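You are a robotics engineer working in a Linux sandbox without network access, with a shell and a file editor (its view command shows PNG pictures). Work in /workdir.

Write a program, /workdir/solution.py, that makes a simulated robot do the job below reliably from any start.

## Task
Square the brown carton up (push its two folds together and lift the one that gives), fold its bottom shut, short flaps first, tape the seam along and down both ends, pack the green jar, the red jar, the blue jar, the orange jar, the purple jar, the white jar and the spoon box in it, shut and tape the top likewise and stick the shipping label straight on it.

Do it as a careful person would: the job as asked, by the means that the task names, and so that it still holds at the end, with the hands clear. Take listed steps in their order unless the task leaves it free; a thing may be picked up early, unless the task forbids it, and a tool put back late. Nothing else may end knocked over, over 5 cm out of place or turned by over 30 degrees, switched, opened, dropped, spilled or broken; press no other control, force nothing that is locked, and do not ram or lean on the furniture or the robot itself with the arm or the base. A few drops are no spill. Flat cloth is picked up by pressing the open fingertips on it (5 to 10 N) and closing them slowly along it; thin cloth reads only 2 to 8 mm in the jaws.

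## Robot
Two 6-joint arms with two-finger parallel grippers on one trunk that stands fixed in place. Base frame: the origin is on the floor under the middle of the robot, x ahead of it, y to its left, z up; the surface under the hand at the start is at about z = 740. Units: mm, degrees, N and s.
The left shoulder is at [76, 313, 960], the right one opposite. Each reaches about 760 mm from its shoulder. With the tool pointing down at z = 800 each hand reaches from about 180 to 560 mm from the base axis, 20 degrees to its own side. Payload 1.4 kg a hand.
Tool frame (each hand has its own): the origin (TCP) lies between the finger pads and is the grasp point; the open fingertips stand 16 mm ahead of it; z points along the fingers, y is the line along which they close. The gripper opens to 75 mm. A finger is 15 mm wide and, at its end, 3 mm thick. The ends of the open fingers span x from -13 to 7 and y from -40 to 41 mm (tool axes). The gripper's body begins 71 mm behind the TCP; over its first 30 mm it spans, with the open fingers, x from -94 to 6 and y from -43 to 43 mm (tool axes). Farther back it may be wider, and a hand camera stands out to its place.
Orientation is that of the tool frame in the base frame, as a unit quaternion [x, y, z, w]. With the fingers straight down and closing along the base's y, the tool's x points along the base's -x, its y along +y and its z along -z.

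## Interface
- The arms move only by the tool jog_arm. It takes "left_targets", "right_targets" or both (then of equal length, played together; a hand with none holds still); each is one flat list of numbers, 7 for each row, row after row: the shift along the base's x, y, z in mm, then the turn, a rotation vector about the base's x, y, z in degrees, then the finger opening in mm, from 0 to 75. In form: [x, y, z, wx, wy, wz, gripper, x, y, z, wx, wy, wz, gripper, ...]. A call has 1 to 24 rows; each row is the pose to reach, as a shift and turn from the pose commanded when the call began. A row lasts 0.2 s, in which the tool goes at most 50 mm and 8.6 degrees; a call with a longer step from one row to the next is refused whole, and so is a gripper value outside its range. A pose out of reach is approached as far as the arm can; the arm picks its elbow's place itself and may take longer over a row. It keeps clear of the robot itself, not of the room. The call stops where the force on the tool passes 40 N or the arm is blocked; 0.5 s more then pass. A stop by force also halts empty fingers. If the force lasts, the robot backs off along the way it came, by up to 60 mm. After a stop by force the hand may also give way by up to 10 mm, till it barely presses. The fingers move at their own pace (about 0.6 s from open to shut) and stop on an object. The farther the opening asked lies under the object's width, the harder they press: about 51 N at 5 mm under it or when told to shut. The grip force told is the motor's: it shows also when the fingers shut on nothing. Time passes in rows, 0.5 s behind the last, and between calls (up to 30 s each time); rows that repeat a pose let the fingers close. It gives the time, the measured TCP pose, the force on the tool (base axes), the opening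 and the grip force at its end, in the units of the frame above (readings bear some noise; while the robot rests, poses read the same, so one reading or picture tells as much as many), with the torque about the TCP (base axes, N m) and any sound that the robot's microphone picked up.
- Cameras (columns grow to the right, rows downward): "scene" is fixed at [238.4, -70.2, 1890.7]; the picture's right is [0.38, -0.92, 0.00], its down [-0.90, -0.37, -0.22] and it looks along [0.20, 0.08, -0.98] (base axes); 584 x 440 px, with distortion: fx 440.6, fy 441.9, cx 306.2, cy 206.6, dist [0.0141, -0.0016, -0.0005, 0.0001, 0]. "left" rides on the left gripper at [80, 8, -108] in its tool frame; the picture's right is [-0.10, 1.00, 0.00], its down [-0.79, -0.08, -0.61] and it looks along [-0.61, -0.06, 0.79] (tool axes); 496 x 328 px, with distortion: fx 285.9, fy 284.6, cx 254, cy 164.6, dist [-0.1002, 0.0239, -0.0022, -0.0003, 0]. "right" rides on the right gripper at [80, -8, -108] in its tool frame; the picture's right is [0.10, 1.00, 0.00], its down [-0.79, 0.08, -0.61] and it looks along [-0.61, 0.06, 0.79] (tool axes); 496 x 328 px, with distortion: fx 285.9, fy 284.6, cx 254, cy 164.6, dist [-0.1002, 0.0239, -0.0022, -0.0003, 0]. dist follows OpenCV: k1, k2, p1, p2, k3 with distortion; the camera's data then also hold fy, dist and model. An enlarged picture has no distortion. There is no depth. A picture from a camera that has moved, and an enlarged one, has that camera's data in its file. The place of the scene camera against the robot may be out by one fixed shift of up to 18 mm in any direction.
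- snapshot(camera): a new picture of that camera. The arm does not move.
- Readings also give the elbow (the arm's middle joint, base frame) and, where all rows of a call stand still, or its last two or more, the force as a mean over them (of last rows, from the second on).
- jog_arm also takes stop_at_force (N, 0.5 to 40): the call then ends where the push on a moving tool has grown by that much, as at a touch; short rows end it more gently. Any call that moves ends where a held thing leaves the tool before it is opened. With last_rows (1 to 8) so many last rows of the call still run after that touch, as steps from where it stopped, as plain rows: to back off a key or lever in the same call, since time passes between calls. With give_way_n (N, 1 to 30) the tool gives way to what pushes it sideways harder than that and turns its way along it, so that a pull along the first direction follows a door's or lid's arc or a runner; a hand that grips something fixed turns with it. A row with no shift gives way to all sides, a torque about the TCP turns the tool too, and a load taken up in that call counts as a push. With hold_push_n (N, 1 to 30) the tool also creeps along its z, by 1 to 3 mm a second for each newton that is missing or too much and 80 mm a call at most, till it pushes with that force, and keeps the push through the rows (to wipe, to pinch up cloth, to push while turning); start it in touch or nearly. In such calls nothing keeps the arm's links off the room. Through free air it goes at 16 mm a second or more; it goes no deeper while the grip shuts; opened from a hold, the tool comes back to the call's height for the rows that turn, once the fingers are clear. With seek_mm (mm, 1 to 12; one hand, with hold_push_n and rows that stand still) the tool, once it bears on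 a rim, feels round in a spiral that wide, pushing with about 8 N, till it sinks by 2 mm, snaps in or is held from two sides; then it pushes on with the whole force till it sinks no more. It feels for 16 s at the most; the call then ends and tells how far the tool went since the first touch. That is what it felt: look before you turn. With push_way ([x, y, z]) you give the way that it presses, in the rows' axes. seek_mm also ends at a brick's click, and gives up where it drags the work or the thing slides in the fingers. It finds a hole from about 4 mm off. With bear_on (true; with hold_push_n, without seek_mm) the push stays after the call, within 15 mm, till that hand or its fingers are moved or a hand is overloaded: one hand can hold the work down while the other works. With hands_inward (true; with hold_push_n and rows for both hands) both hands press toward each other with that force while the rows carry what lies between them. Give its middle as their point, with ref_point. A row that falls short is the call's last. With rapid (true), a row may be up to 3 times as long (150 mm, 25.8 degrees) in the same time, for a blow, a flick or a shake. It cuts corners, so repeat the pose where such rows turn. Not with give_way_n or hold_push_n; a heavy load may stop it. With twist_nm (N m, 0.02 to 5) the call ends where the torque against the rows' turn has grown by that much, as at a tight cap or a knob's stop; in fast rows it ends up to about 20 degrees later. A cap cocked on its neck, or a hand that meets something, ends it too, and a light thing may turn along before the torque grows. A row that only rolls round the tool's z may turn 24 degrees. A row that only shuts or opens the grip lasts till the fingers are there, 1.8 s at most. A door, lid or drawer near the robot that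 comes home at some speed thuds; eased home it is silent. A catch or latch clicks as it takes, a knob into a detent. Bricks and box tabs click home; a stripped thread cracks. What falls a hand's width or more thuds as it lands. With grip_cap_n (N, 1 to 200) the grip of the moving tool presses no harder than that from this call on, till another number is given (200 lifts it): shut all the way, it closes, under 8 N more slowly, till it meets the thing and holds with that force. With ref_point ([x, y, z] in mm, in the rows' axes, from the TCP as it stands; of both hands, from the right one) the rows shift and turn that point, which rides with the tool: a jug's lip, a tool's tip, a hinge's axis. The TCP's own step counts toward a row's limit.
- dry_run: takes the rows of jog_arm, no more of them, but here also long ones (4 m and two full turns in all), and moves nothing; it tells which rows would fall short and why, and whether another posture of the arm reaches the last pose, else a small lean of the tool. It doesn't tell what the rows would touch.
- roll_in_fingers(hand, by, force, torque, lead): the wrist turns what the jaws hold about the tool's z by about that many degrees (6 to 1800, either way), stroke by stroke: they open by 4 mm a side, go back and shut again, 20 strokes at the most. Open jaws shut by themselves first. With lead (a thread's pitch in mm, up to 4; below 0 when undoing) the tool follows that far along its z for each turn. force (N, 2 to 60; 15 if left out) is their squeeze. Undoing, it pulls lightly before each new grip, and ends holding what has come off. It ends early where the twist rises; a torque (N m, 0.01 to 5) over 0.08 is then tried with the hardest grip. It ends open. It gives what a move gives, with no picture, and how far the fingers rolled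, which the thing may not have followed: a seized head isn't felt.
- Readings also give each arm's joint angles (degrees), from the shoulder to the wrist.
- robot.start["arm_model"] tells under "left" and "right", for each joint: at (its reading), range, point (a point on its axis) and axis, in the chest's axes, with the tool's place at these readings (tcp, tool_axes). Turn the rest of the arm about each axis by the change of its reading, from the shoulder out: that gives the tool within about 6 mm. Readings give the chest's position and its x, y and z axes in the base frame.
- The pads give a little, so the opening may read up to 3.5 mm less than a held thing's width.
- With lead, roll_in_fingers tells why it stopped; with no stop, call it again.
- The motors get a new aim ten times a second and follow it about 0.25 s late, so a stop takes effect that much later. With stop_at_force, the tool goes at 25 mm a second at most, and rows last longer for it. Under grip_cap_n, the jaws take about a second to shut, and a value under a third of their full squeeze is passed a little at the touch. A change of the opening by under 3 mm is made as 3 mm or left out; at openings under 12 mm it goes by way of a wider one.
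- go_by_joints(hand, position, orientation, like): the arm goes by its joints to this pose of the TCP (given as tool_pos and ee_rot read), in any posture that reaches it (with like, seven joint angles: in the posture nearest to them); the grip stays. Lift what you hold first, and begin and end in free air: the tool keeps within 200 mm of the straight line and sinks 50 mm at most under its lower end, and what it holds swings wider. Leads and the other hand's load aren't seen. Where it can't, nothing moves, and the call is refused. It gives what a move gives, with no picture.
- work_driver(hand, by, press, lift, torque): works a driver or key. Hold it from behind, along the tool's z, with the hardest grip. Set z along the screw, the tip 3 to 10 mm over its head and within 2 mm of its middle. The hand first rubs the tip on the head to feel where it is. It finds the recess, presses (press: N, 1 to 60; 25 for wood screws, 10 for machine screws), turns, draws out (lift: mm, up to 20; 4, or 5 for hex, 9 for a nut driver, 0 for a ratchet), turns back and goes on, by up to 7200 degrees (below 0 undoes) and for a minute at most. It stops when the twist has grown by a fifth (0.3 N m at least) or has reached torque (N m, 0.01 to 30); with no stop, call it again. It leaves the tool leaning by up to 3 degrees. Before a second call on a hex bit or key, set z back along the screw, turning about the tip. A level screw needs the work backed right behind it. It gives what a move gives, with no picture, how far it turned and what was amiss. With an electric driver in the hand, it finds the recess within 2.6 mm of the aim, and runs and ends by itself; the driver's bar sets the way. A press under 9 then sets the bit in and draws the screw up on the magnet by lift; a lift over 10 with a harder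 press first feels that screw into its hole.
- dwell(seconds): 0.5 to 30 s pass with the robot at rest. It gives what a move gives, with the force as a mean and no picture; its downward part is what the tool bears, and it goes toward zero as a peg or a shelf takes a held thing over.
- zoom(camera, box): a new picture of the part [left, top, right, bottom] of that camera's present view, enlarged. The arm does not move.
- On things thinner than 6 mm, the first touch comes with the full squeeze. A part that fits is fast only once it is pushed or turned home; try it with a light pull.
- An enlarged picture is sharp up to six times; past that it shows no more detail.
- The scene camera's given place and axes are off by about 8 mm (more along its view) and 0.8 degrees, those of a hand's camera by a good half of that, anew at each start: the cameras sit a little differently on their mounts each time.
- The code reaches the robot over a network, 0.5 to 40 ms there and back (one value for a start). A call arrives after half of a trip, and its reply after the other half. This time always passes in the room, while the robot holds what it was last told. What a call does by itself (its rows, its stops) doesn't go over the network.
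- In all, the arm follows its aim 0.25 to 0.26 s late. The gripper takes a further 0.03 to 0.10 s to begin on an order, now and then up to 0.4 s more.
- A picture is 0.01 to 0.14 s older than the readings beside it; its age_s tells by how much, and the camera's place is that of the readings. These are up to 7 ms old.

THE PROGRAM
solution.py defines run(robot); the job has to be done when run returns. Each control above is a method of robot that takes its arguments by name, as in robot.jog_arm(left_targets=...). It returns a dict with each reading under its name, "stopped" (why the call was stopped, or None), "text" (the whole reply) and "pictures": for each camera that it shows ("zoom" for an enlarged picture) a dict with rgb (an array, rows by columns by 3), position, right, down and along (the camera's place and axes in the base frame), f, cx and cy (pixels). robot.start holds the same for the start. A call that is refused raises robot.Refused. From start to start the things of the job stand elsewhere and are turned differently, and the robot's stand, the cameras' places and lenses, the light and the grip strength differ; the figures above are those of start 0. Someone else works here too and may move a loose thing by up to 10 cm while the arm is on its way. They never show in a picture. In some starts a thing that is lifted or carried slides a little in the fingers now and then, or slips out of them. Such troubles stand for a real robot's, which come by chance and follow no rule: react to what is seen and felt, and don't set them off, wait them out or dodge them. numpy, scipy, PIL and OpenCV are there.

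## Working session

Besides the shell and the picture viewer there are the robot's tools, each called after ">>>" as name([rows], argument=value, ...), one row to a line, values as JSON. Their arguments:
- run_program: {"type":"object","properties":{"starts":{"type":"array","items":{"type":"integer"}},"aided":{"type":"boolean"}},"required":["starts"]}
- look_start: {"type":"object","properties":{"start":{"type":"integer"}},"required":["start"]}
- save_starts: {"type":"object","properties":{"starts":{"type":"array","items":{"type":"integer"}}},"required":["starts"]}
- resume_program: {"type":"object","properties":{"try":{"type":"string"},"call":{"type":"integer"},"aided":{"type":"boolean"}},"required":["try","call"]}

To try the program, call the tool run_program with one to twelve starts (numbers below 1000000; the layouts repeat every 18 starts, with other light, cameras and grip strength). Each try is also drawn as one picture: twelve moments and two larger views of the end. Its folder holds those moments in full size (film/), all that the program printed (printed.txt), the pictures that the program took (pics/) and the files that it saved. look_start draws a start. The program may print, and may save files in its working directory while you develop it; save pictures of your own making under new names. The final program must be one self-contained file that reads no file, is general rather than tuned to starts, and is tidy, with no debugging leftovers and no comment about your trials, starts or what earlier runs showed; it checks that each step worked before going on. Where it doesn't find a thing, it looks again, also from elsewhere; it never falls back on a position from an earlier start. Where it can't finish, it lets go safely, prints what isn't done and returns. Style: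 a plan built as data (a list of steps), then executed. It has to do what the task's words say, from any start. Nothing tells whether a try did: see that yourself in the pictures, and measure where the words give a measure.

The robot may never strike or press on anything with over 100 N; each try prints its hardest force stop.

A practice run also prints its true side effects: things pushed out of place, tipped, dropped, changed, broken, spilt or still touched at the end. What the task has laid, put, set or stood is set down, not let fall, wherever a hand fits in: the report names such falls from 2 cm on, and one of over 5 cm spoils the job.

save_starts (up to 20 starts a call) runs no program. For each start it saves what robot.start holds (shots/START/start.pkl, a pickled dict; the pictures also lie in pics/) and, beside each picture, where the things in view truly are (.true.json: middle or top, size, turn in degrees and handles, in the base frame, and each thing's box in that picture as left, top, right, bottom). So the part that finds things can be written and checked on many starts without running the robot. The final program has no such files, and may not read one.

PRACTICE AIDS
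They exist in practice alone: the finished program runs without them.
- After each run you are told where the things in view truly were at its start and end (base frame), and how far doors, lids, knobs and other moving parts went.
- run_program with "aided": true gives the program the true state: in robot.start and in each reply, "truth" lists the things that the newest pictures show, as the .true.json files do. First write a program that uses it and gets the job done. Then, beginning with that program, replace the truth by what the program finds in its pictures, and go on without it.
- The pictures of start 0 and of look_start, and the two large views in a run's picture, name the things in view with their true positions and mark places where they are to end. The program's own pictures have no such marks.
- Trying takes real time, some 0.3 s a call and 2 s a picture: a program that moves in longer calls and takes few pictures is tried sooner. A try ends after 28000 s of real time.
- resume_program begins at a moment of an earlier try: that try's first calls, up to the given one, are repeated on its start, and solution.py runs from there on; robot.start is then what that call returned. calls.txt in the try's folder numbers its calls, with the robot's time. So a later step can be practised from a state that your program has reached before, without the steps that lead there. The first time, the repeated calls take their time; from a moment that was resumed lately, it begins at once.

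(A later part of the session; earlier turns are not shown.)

View /workdir/pics/m.png

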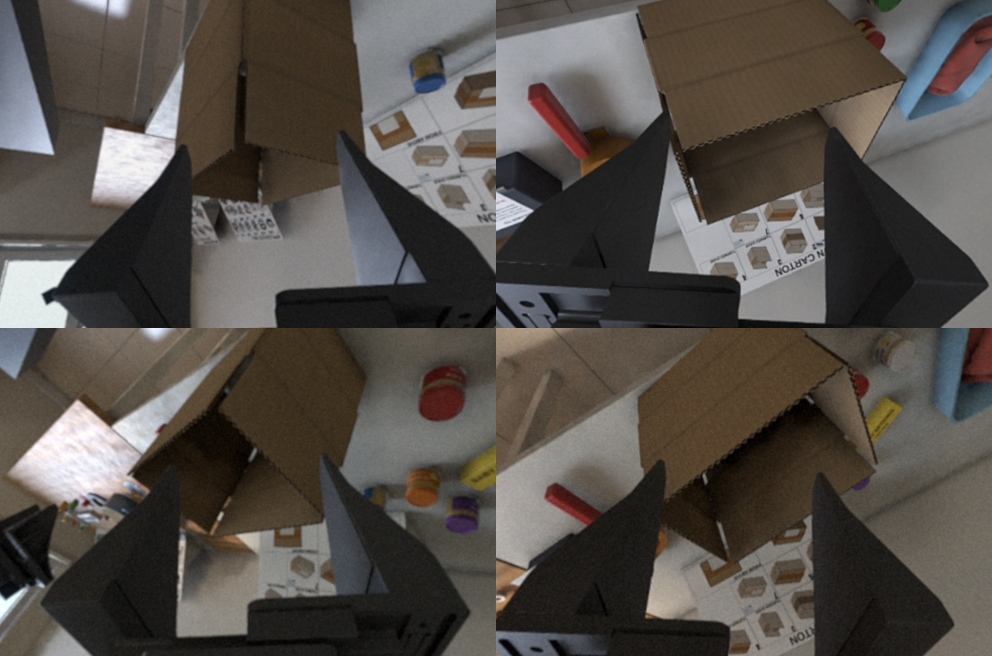

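```bash
cd /workdir; ls; wc -l src/*.py
```

```text
__pycache__
dev
pics
runs
shots
solution.py
src
start0
   186 src/a_geometry.py
   124 src/b_arm.py
   361 src/c_motion.py
    64 src/d_carton.py
   156 src/e_sight.py
   117 src/f_calibrate.py
   214 src/g_find.py
   168 src/h_survey.py
   338 src/m_fold.py
   197 src/n_tape.py
   196 src/o_pack.py
    92 src/p_label.py
   193 src/q_steps.py
    64 src/r_plan.py
  2470 total
```

```bash
cd /workdir; cat src/a_geometry.py src/c_motion.py
```

```text
"""Square, fold, tape, pack and label a shipping carton with two soft-jointed arms.

Lengths are in mm, angles in degrees, forces in N. A pose is a 4 x 4 matrix in the base frame;
most functions also take whole arrays of poses, so that many ways of doing a step can be
compared at once.
"""
import copy
import itertools
import re
from collections import namedtuple

import cv2
import numpy as np
from scipy import ndimage, sparse, spatial
from scipy.optimize import least_squares
from scipy.spatial.transform import Rotation


class Trouble(Exception):
    """A step could not be done, or did not have its effect."""


def expect(holds, otherwise):
    if not holds:
        raise Trouble(otherwise)


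# ---------------------------------------------------------------------------------------------
# Geometry
# ---------------------------------------------------------------------------------------------

X, Y, Z = np.eye(3)
DOWN = np.diag([-1.0, 1.0, -1.0, 1.0])
TABLE = 740.0


def vec(*parts):
    return np.stack(np.broadcast_arrays(*parts), -1).astype(float)


def sin(angle):
    return np.sin(np.radians(angle))


def cos(angle):
    return np.cos(np.radians(angle))


def atan2(y, x):
    return np.degrees(np.arctan2(y, x))


def wrap(angle, period=360):
    return (angle + period / 2) % period - period / 2


def norm(v):
    return np.linalg.norm(v, axis=-1)


def unit(v):
    return np.asarray(v, float) / norm(v)[..., None]


def shift(*parts):
    """A pure shift, from a vector or from its three parts."""
    offset = vec(*parts) if len(parts) == 3 else np.asarray(parts[0], float)
    pose = np.broadcast_to(np.eye(4), offset.shape[:-1] + (4, 4)).copy()
    pose[..., :3, 3] = offset
    return pose


def rot(axis, angle):
    """A pure turn about a unit axis."""
    cross = np.zeros((4, 4))
    cross[:3, :3] = np.cross(np.eye(3), axis)
    angle = np.asarray(angle, float)[..., None, None]
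    return np.eye(4) + sin(angle) * cross + (1 - cos(angle)) * (cross @ cross)


def twist(numbers):
    """The pose given by a shift and a rotation vector."""
    numbers = np.asarray(numbers, float)
    pose = shift(numbers[..., :3])
    pose[..., :3, :3] = Rotation.from_rotvec(numbers[..., 3:6], degrees=True).as_matrix()
    return pose


def turn_between(a, b):
    """The rotation vector, in base axes, that takes pose a to pose b."""
    turn = b[..., :3, :3] @ np.swapaxes(a[..., :3, :3], -1, -2)
    return Rotation.from_matrix(turn).as_rotvec(degrees=True)


def blend(a, b, share):
    """The poses at these shares of the straight way from a to b."""
    share = np.asarray(share, float)[..., None]
    pose = twist(np.concatenate([share * np.zeros(3), share * turn_between(a, b)], -1)) @ a
    pose[..., :3, 3] = place(a) + share * (place(b) - place(a))
    return pose


def inv(pose):
    back = np.zeros_like(pose)
    back[..., :3, :3] = np.swapaxes(pose[..., :3, :3], -1, -2)
    back[..., :3, 3] = -np.einsum('...ij,...j->...i', back[..., :3, :3], place(pose))
    back[..., 3, 3] = 1
    return back


def place(pose):
    return pose[..., :3, 3]


def heading(pose):
    return atan2(pose[..., 1, 0], pose[..., 0, 0])


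def along(pose, direction):
    return np.einsum('...ij,...j->...i', pose[..., :3, :3], np.asarray(direction, float))


def at(pose, point):
    return along(pose, point) + place(pose)


def on_table(x, y, yaw=0):
    return shift(x, y, TABLE) @ rot(Z, yaw)


def choices(**ranges):
    """All combinations of the named values, as one column of shape (n, 1) for each name."""
    columns = np.array(list(itertools.product(*ranges.values())), float).T[..., None]
    return namedtuple('Choices', ranges)(*columns)


Solid = namedtuple('Solid', 'pose half rounding', defaults=(0,))


def block(pose, low, high):
    """The solid between two corners given in this frame."""
    low, high = np.asarray(low, float), np.asarray(high, float)
    return Solid(pose @ shift((low + high) / 2), np.abs(high - low) / 2)


def drum(pose, radius, height):
    """An upright cylinder standing on the origin of this frame."""
    return Solid(pose @ shift(0, 0, height / 2), vec(radius, radius, height / 2), radius)


def distance(solid, points):
    """Signed distances of points (..., n, 3) from a solid."""
    local = (points - place(solid.pose)[..., None, :]) @ solid.pose[..., :3, :3]
    x, y, z = np.moveaxis(np.abs(local) - solid.half + solid.rounding * (X + Y), -1, 0)
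    side = np.hypot(np.maximum(x, 0), np.maximum(y, 0)) + np.minimum(np.maximum(x, y), 0)
    side -= solid.rounding
    return np.hypot(np.maximum(side, 0), np.maximum(z, 0)) + np.minimum(np.maximum(side, z), 0)


def gap(balls, solids):
    """The least room between balls (..., n, 4: centre and radius) and the solids."""
    least = np.full(balls.shape[:-2], 999.0)
    for solid in solids:
        least = np.minimum(least, (distance(solid, balls[..., :3]) - balls[..., 3]).min(-1))
    return least


def gap_between(a, b):
    """The least room between two sets of balls."""
    squares = a[..., :3] @ np.swapaxes(-2 * b[..., :3], -1, -2)
    squares += (a[..., :3] ** 2).sum(-1)[..., None] + 0.01
    squares += (b[..., :3] ** 2).sum(-1)[..., None, :]
    return ((np.sqrt(squares) - b[..., None, :, 3]).min(-1) - a[..., 3]).min(-1)


def portions(numbers, size):
    """Splits a long job into parts, to spare memory."""
    return np.array_split(numbers, 1 + len(numbers) // size)


def carried(pose, balls):
    """Balls given in a frame, in the base frame."""
    centres = balls[..., :3] @ np.swapaxes(pose[..., :3, :3], -1, -2) + place(pose)[..., None, :]
    return np.concatenate([centres, np.broadcast_to(balls[..., 3:], centres.shape[:-1] + (1,))], -1)


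# ---------------------------------------------------------------------------------------------
# Moving the arms. Aims are true poses; the errors of the readings and the give of the soft
# joints under a load or a wanted push are made up for in the commands.
# ---------------------------------------------------------------------------------------------

Aim = namedtuple('Aim', 'pose opening force', defaults=(None, (0, 0, 0)))
Option = namedtuple('Option', 'merit number way opening')
Load = namedtuple('Load', 'name grasp weight middle balls')
NO_LOAD = Load(None, None, 0, 0 * Z, np.zeros((0, 4)))
ROWS_PER_CALL, ROW_SHIFT, ROW_TURN = 24, 48, 8.3
GOOD, FAIR = 1.6, 1.0
HOME = vec(-10, -5, 95, 70, 90, 0)
TRUNK = [block(np.eye(4), (-200, -490, 780), (156, 490, 856)), drum(shift(-80, 0, 850), 68, 1000)]
MOUNTS = [drum(shift(base - 110 * Z), 56, 162) for base in BASE.values()]


JOINTS, CAMERA, FOOT = slice(0, 6), slice(6, 12), slice(12, 18)
USUAL_ERRORS = np.r_[np.zeros(16), -0.7, 0]


def foot_error(hand, errors):
    return shift(BASE[hand]) @ twist(errors[..., FOOT]) @ shift(-BASE[hand])


def true_pose(hand, joints, errors):
    """Where the tool is at these readings, given the errors of the joints, the camera and the arm's foot."""
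    return foot_error(hand, errors) @ forward(hand, joints + errors[..., JOINTS] + flex(hand, joints))


class Arm:
    """One arm: what it reads, what it was told, and how its readings err."""

    def __init__(self, hand, reply):
        self.hand, self.errors, self.load, self.contact = hand, USUAL_ERRORS, NO_LOAD, TIP * Z
        self.read(reply)
        self.opening, self.mount = 75, inv(self.reading) @ camera_pose(reply['pictures'][hand])
        self.sight = View(self, reply['pictures'][hand], np.zeros((0, 4)))
        self.accept()

    def read(self, reply):
        self.joints = np.delete(np.array(reply[self.hand + '_joint angles'], float), 2)
        self.reading = shift(reply[self.hand + '_tool_pos'])
        self.reading[:3, :3] = Rotation.from_quat(reply[self.hand + '_ee_rot']).as_matrix()
        self.width = reply[self.hand + '_width']

    def accept(self):
        """After a stop the robot takes the measured pose as the commanded one."""
        self.command, self.aim, self.force = self.reading, self.pose, np.zeros(3)

    @property
    def pose(self):
        rounding = place(self.reading) - place(forward(self.hand, self.joints))
        return shift(rounding) @ true_pose(self.hand, self.joints, self.errors)

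    def joints_for(self, pose):
        return inverse(self.hand, inv(foot_error(self.hand, self.errors)) @ pose) - self.errors[JOINTS]

    def pose_for(self, joints):
        return foot_error(self.hand, self.errors) @ forward(self.hand, joints + self.errors[JOINTS])

    def lead(self, joints, force):
        """How far the command must lead the joints to bear the load and push with this force."""
        frames = link_frames(self.hand, joints)
        tool = frames[5] @ shift(WRIST_TO_TCP)
        torque = (joint_torques(self.hand, frames, at(tool, self.contact), force)
                  + joint_torques(self.hand, frames, at(tool, self.load.middle), self.load.weight * Z))
        return np.degrees(torque / STIFFNESS)

    def command_for(self, pose, force):
        joints = self.joints_for(pose)
        joints = joints - flex(self.hand, joints)
        joints = joints + self.lead(joints, force)
        if (joints < JOINT_LOW).any() or (joints > JOINT_HIGH).any():
            raise Trouble(f'the {self.hand} arm cannot reach')
        return forward(self.hand, joints)

    def push(self):
        """The force that the contact point exerts, from how far the joints trail the command."""
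        idle = self.lead(self.joints, np.zeros(3))
        trail = inverse(self.hand, self.command) - self.joints - idle
        return np.linalg.lstsq((self.lead(self.joints, np.eye(3)) - idle).T, trail, rcond=None)[0]

    def trunk_room(self, joints):
        """The room from the trunk as the robot itself reckons it, by its readings."""
        return gap(arm_balls(self.hand, forward(self.hand, joints), 75)[..., 3:, :], TRUNK + MOUNTS) - 14

    def balls(self, pose=None, opening=None):
        pose = self.aim if pose is None else pose
        own = arm_balls(self.hand, pose, self.opening if opening is None else opening)
        return np.concatenate([own, carried(pose, self.load.balls)], -2)


class Cell:
    """The robot in its room."""

    def __init__(self, robot):
        self.robot = robot
        self.arms = {hand: Arm(hand, robot.start) for hand in HANDS}
        self.things = {'table': [block(np.eye(4), (-300, -1500, 600), (1500, 1500, TABLE))], 'robot': TRUNK}
        self.flat, self.sleeve, self.opened = None, None, FLAT_ANGLE
        self.box, self.upper, self.lower, self.bottom_up = None, UPRIGHT, UPRIGHT, False
        self.gun = self.gun_home = self.label = self.board = self.table = None
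        self.items, self.packed, self.views = {}, [], []

    def call(self, control, **arguments):
        reply = getattr(self.robot, control)(**arguments)
        if 'left_joint angles' in reply:
            for arm in self.arms.values():
                arm.read(reply)
        return reply

    def set_box(self, pose=None, upper=None, lower=None):
        """Notes where the box is and how its flaps stand; a box that is turned over swaps its two ends."""
        self.box = self.box if pose is None else pose
        self.upper, self.lower = upper or self.upper, lower or self.lower
        if self.box[2, 2] < -0.5:
            self.box, self.upper, self.lower = self.box @ rot(X, 180), self.lower, self.upper
            self.bottom_up = not self.bottom_up
        self.things['carton'] = box_solids(self.box, self.upper, self.lower)

    def set_item(self, name, pose):
        self.items[name], self.things[name] = pose, item_solids(name, pose)

    def set_sleeve(self, base, angle):
        self.sleeve, self.opened, self.things['carton'] = base, angle, sleeve_solids(base, angle)

    def set_gun(self, pose):
        self.gun, self.things['gun'] = pose, gun_solids(pose)

    def set_label(self, pose):
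        self.label, self.things['feeder'] = pose, feeder_solids(pose)

    def points(self, name):
        return np.vstack([corners(solid) for solid in self.things[name]])

    def inside_table(self, points):
        """How far points lie inside the part of the table that is known because things stood on it."""
        return np.minimum(points[..., :2] - self.table[0], self.table[1] - points[..., :2]).min(-1)

    def supposed(self, without=(), box=None, upper=None):
        """A copy to plan with: without some things, or with the box or its flaps set otherwise."""
        cell = copy.copy(self)
        cell.things = {name: solids for name, solids in self.things.items() if name not in without}
        cell.items = dict(self.items)
        if box is not None or upper is not None:
            cell.set_box(box, upper)
        return cell

    def solids(self, *without):
        return [solid for name, parts in self.things.items() if name not in without for solid in parts]

    def move(self, speed=30, hold=0, stop_at_force=None, **ways):
        """Takes each named hand through its aims, in step with the other, at `speed` mm a row.

        Tells whether a touch ended the move; any other stop is trouble.
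        """
        ways = {hand: [way] if isinstance(way, Aim) else list(way) for hand, way in ways.items()}
        now = {hand: Aim(self.arms[hand].aim, self.arms[hand].opening, self.arms[hand].force)
               for hand in ways}
        rows = []
        for aims in zip(*ways.values()):
            goal = {hand: Aim(now[hand].pose if aim.pose is None else aim.pose,
                              now[hand].opening if aim.opening is None else aim.opening,
                              np.asarray(aim.force, float)) for hand, aim in zip(ways, aims)}
            count = max(max(norm(place(goal[hand].pose) - place(now[hand].pose)) / speed,
                            norm(turn_between(now[hand].pose, goal[hand].pose)) / min(7.5, speed / 3),
                            norm(goal[hand].force - now[hand].force) / 4, 1) for hand in ways)
            for share in np.linspace(0, 1, int(count + 0.99) + 1)[1:]:
                rows.append({hand: Aim(blend(now[hand].pose, goal[hand].pose, share), goal[hand].opening,
                                       now[hand].force + share * (goal[hand].force - now[hand].force))
                             for hand in ways})
            now = goal
        return self.play(rows + rows[-1:] * hold, stop_at_force)

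    def play(self, rows, stop_at_force=None):
        """Sends rows of aims to the robot, adding rows wherever a step would be too long."""
        hands = list(rows[0])
        commands, last = [], {hand: self.arms[hand].command for hand in hands}
        for row in rows:
            goal = {hand: self.arms[hand].command_for(aim.pose, aim.force) for hand, aim in row.items()}
            count = max(max(norm(place(goal[hand]) - place(last[hand])) / ROW_SHIFT,
                            norm(turn_between(last[hand], goal[hand])) / ROW_TURN) for hand in hands)
            commands += [(row, {hand: blend(last[hand], goal[hand], share) for hand in hands})
                         for share in np.linspace(0, 1, int(count) + 2)[1:]]
            last = goal
        options = {'stop_at_force': stop_at_force} if stop_at_force else {}
        for first in range(0, len(commands), ROWS_PER_CALL):
            part = commands[first:first + ROWS_PER_CALL]
            for hand in hands:
                start = self.arms[hand].command
                options[hand + '_targets'] = [
                    float(number) for row, poses in part for number in
                    (*place(poses[hand] - start), *turn_between(start, poses[hand]), row[hand].opening)]
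            reply = self.call('jog_arm', **options)
            row, poses = part[-1]
            for hand in hands:
                arm = self.arms[hand]
                (arm.aim, arm.opening, arm.force), arm.command = row[hand], poses[hand]
            if reply['stopped'] or re.search('commanded pose is now|out of reach', reply['text']):
                for hand in hands:
                    self.arms[hand].accept()
                if stop_at_force and 'limit' not in str(reply['stopped']):
                    return True
                raise Trouble(reply['stopped'] or 'an arm fell short of its aim')
        return False

    def felt(self, hand):
        """The mean force that a resting hand exerts on its surroundings, less what it carries."""
        reply = self.call('dwell', seconds=0.6)
        return -np.array(reply[hand + '_mean force']) - self.arms[hand].load.weight * Z

    def press(self, hand, direction, force, most=20):
        """Creeps on in this direction until the hand presses with the force; tells how far it went."""
        arm, gone = self.arms[hand], 0
        while gone < most and (missing := force - self.felt(hand) @ direction) > 0:
            step = np.clip(missing / 3, 0.7, 2)
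            gone += step
            self.move(**{hand: Aim(shift(step * direction) @ arm.aim, None, arm.force)})
        return gone

    def grip(self, hand, opening):
        arm = self.arms[hand]
        self.move(hold=3, **{hand: Aim(None, opening, arm.force)})
        return arm.width

    def room(self, hand, poses, opening, without=(), touched=(), pushed=()):
        """Joint room (degrees) and free room (mm) of ways (n, k, 4, 4) for one hand.

        Things named in `without` are left out. The fingertips may reach the solids in `touched`,
        the whole fingers those in `pushed`.
        """
        arm = self.arms[hand]
        joints = arm.joints_for(poses)
        joint = joint_room(joints).min(-1)
        free, opening = np.full(len(poses), -99.0), np.broadcast_to(opening, poses.shape[:2])
        solids, near = self.solids('table', *without), [*touched, *self.things['table']]
        for part in portions(np.flatnonzero(joint > 3), 400 // poses.shape[1]):
            tools = poses[part]
            body = np.concatenate([body_balls(hand, inverse(hand, tools)), carried(tools, arm.load.balls)], -2)
            free[part] = np.min([gap(body, [*solids, *near, *pushed]), arm.trunk_room(joints[part]),
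                                 gap(carried(tools, finger_balls(opening[part])), solids),
                                 3 * gap(carried(tools, finger_balls(opening[part], 6)), near)], 0).min(-1)
        return joint, free

    def options(self, hand, poses, opening, cost=0, **scene):
        """The feasible ones of several ways (n, k, 4, 4) for one hand, the best first."""
        merits = merit(*self.room(hand, poses, opening, **scene)) - np.ravel(cost)
        opening = np.broadcast_to(opening, poses.shape[:2])
        return [Option(merits[n], n, poses[n], opening[n])
                for n in np.argsort(-merits)[:40] if np.isfinite(merits[n])]

    def pair(self, left=None, right=None):
        """The best options for two hands that keep apart, and their merit; a hand with none stands still."""
        options = {hand: given if given is not None else
                   [Option(2.3, 0, self.arms[hand].aim[None], self.arms[hand].opening)]
                   for hand, given in zip(HANDS, (left, right))}
        balls = {hand: [self.arms[hand].balls(option.way, option.opening) for option in options[hand]]
                 for hand in HANDS}
        sums = sorted(((weakest(a.merit, b.merit), i, j) for i, a in enumerate(options['left'])
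                       for j, b in enumerate(options['right'])), reverse=True)
        record, picks = -np.inf, None
        for total, i, j in sums[:600]:
            if total <= record:
                break
            apart = gap_between(balls['left'][i], balls['right'][j]).min()
            if apart > 6 and (score := total - max(0, 0.7 - apart / 35)) > record:
                record, picks = score, {'left': options['left'][i], 'right': options['right'][j]}
        return record, picks

    def choose(self, hand, poses, opening, cost=0, **scene):
        """The best of several ways for one hand, with the other standing still."""
        return best(self.pair(**{hand: self.options(hand, poses, opening, cost, **scene)}))[hand]

    def travel(self, hand, pose, opening=None, without=()):
        """Takes a hand to a pose by a way that keeps clear of everything known."""
        arm = self.arms[hand]
        opening = arm.opening if opening is None else opening
        solids, other = self.solids(*without), self.arms[OTHER[hand]].balls()

        def clearance(joints):
            balls = arm.balls(arm.pose_for(joints), max(opening, arm.opening))
            return np.min([gap(balls, solids), gap_between(balls, other) - 10, arm.trunk_room(joints)], 0)

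        ends = np.array([arm.aim, pose])
        raised = shift(0, 0, vec(0, 50, 110, 190))[:, None] @ ends
        nodes = arm.joints_for(raised.reshape(-1, 4, 4))
        spread = np.random.default_rng(0).normal(0, 25, (90, 6))
        nodes = np.vstack([nodes, HOME, (nodes[0] + nodes[1] + HOME) / 3 + spread,
                           nodes[:2].repeat(15, 0) + spread[:30] / 2])
        nodes = nodes[(joint_room(nodes) > 4) | (np.arange(len(nodes)) < 2)]
        for wanted in (30, 15, 5):
            corners = find_way(nodes, clearance, wanted)
            if corners is not None:
                break
        else:
            raise Trouble(f'no free way for the {hand} arm')
        rows = []
        for a, b in zip(corners, corners[1:]):
            poses = arm.pose_for(np.linspace(a, b, 20))
            count = max(norm(np.diff(place(poses), axis=0)).max() / (25 if arm.load.weight else 40),
                        norm(turn_between(poses[:-1], poses[1:])).max() / 7.5) * 19
            poses = arm.pose_for(np.linspace(a, b, int(count) + 2)[1:])
            rows += [{hand: Aim(step, opening, np.zeros(3))} for step in (*poses, poses[-1])]
        self.play(rows)

    def go_home(self, *hands):
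        for hand in hands:
            self.travel(hand, self.arms[hand].pose_for(HOME))


def find_way(nodes, clearance, wanted):
    """The shortest chain of joint-space nodes from node 0 to node 1 that has enough room.

    Near the two ends, which may lie close to things, the room only has to grow steadily.
    """
    weights = vec(1, 1, 1, 0.5, 0.5, 0.3)
    lengths = norm((nodes[:, None] - nodes) * weights) + 10
    at_ends, checked = clearance(nodes[:2]) - 3, set()
    for _ in range(150):
        total, before = sparse.csgraph.dijkstra(lengths, indices=1, return_predecessors=True)
        if not np.isfinite(total[0]):
            return None
        chain = [0]
        while chain[-1] != 1:
            chain.append(before[chain[-1]])
        for a, b in zip(chain, chain[1:]):
            if (a, b) in checked:
                continue
            steps = np.linspace(nodes[a], nodes[b], int(lengths[a, b] / 1.5))
            from_ends = norm((steps[:, None] - nodes[:2]) * weights)
            if (clearance(steps) < np.minimum(wanted, (at_ends + from_ends).min(-1))).any():
                lengths[a, b] = lengths[b, a] = np.inf
                break
            checked.add((a, b))
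        else:
            return nodes[chain]
    return None


def merit(joint, free):
    """How good a way with this joint room and free room is; about 2 where both are ample."""
    score = np.minimum(joint / 12, 1) + np.minimum(free / 15, 1)
    score = score + (np.minimum(joint, 30) + np.minimum(free, 40)) / 300
    return np.where((joint > 3) & (free > 0), score, -np.inf)


def weakest(*merits):
    """The merit of several ways that are all needed."""
    return (min(merits) + sum(merits) / len(merits)) / 2


def top(scored):
    """The (merit, plan) pair with the highest merit."""
    return max(scored, key=lambda entry: entry[0], default=(-np.inf, None))


def best(*scored):
    score, plan = top(scored)
    expect(np.isfinite(score), 'there is no room for the hands')
    return plan
```

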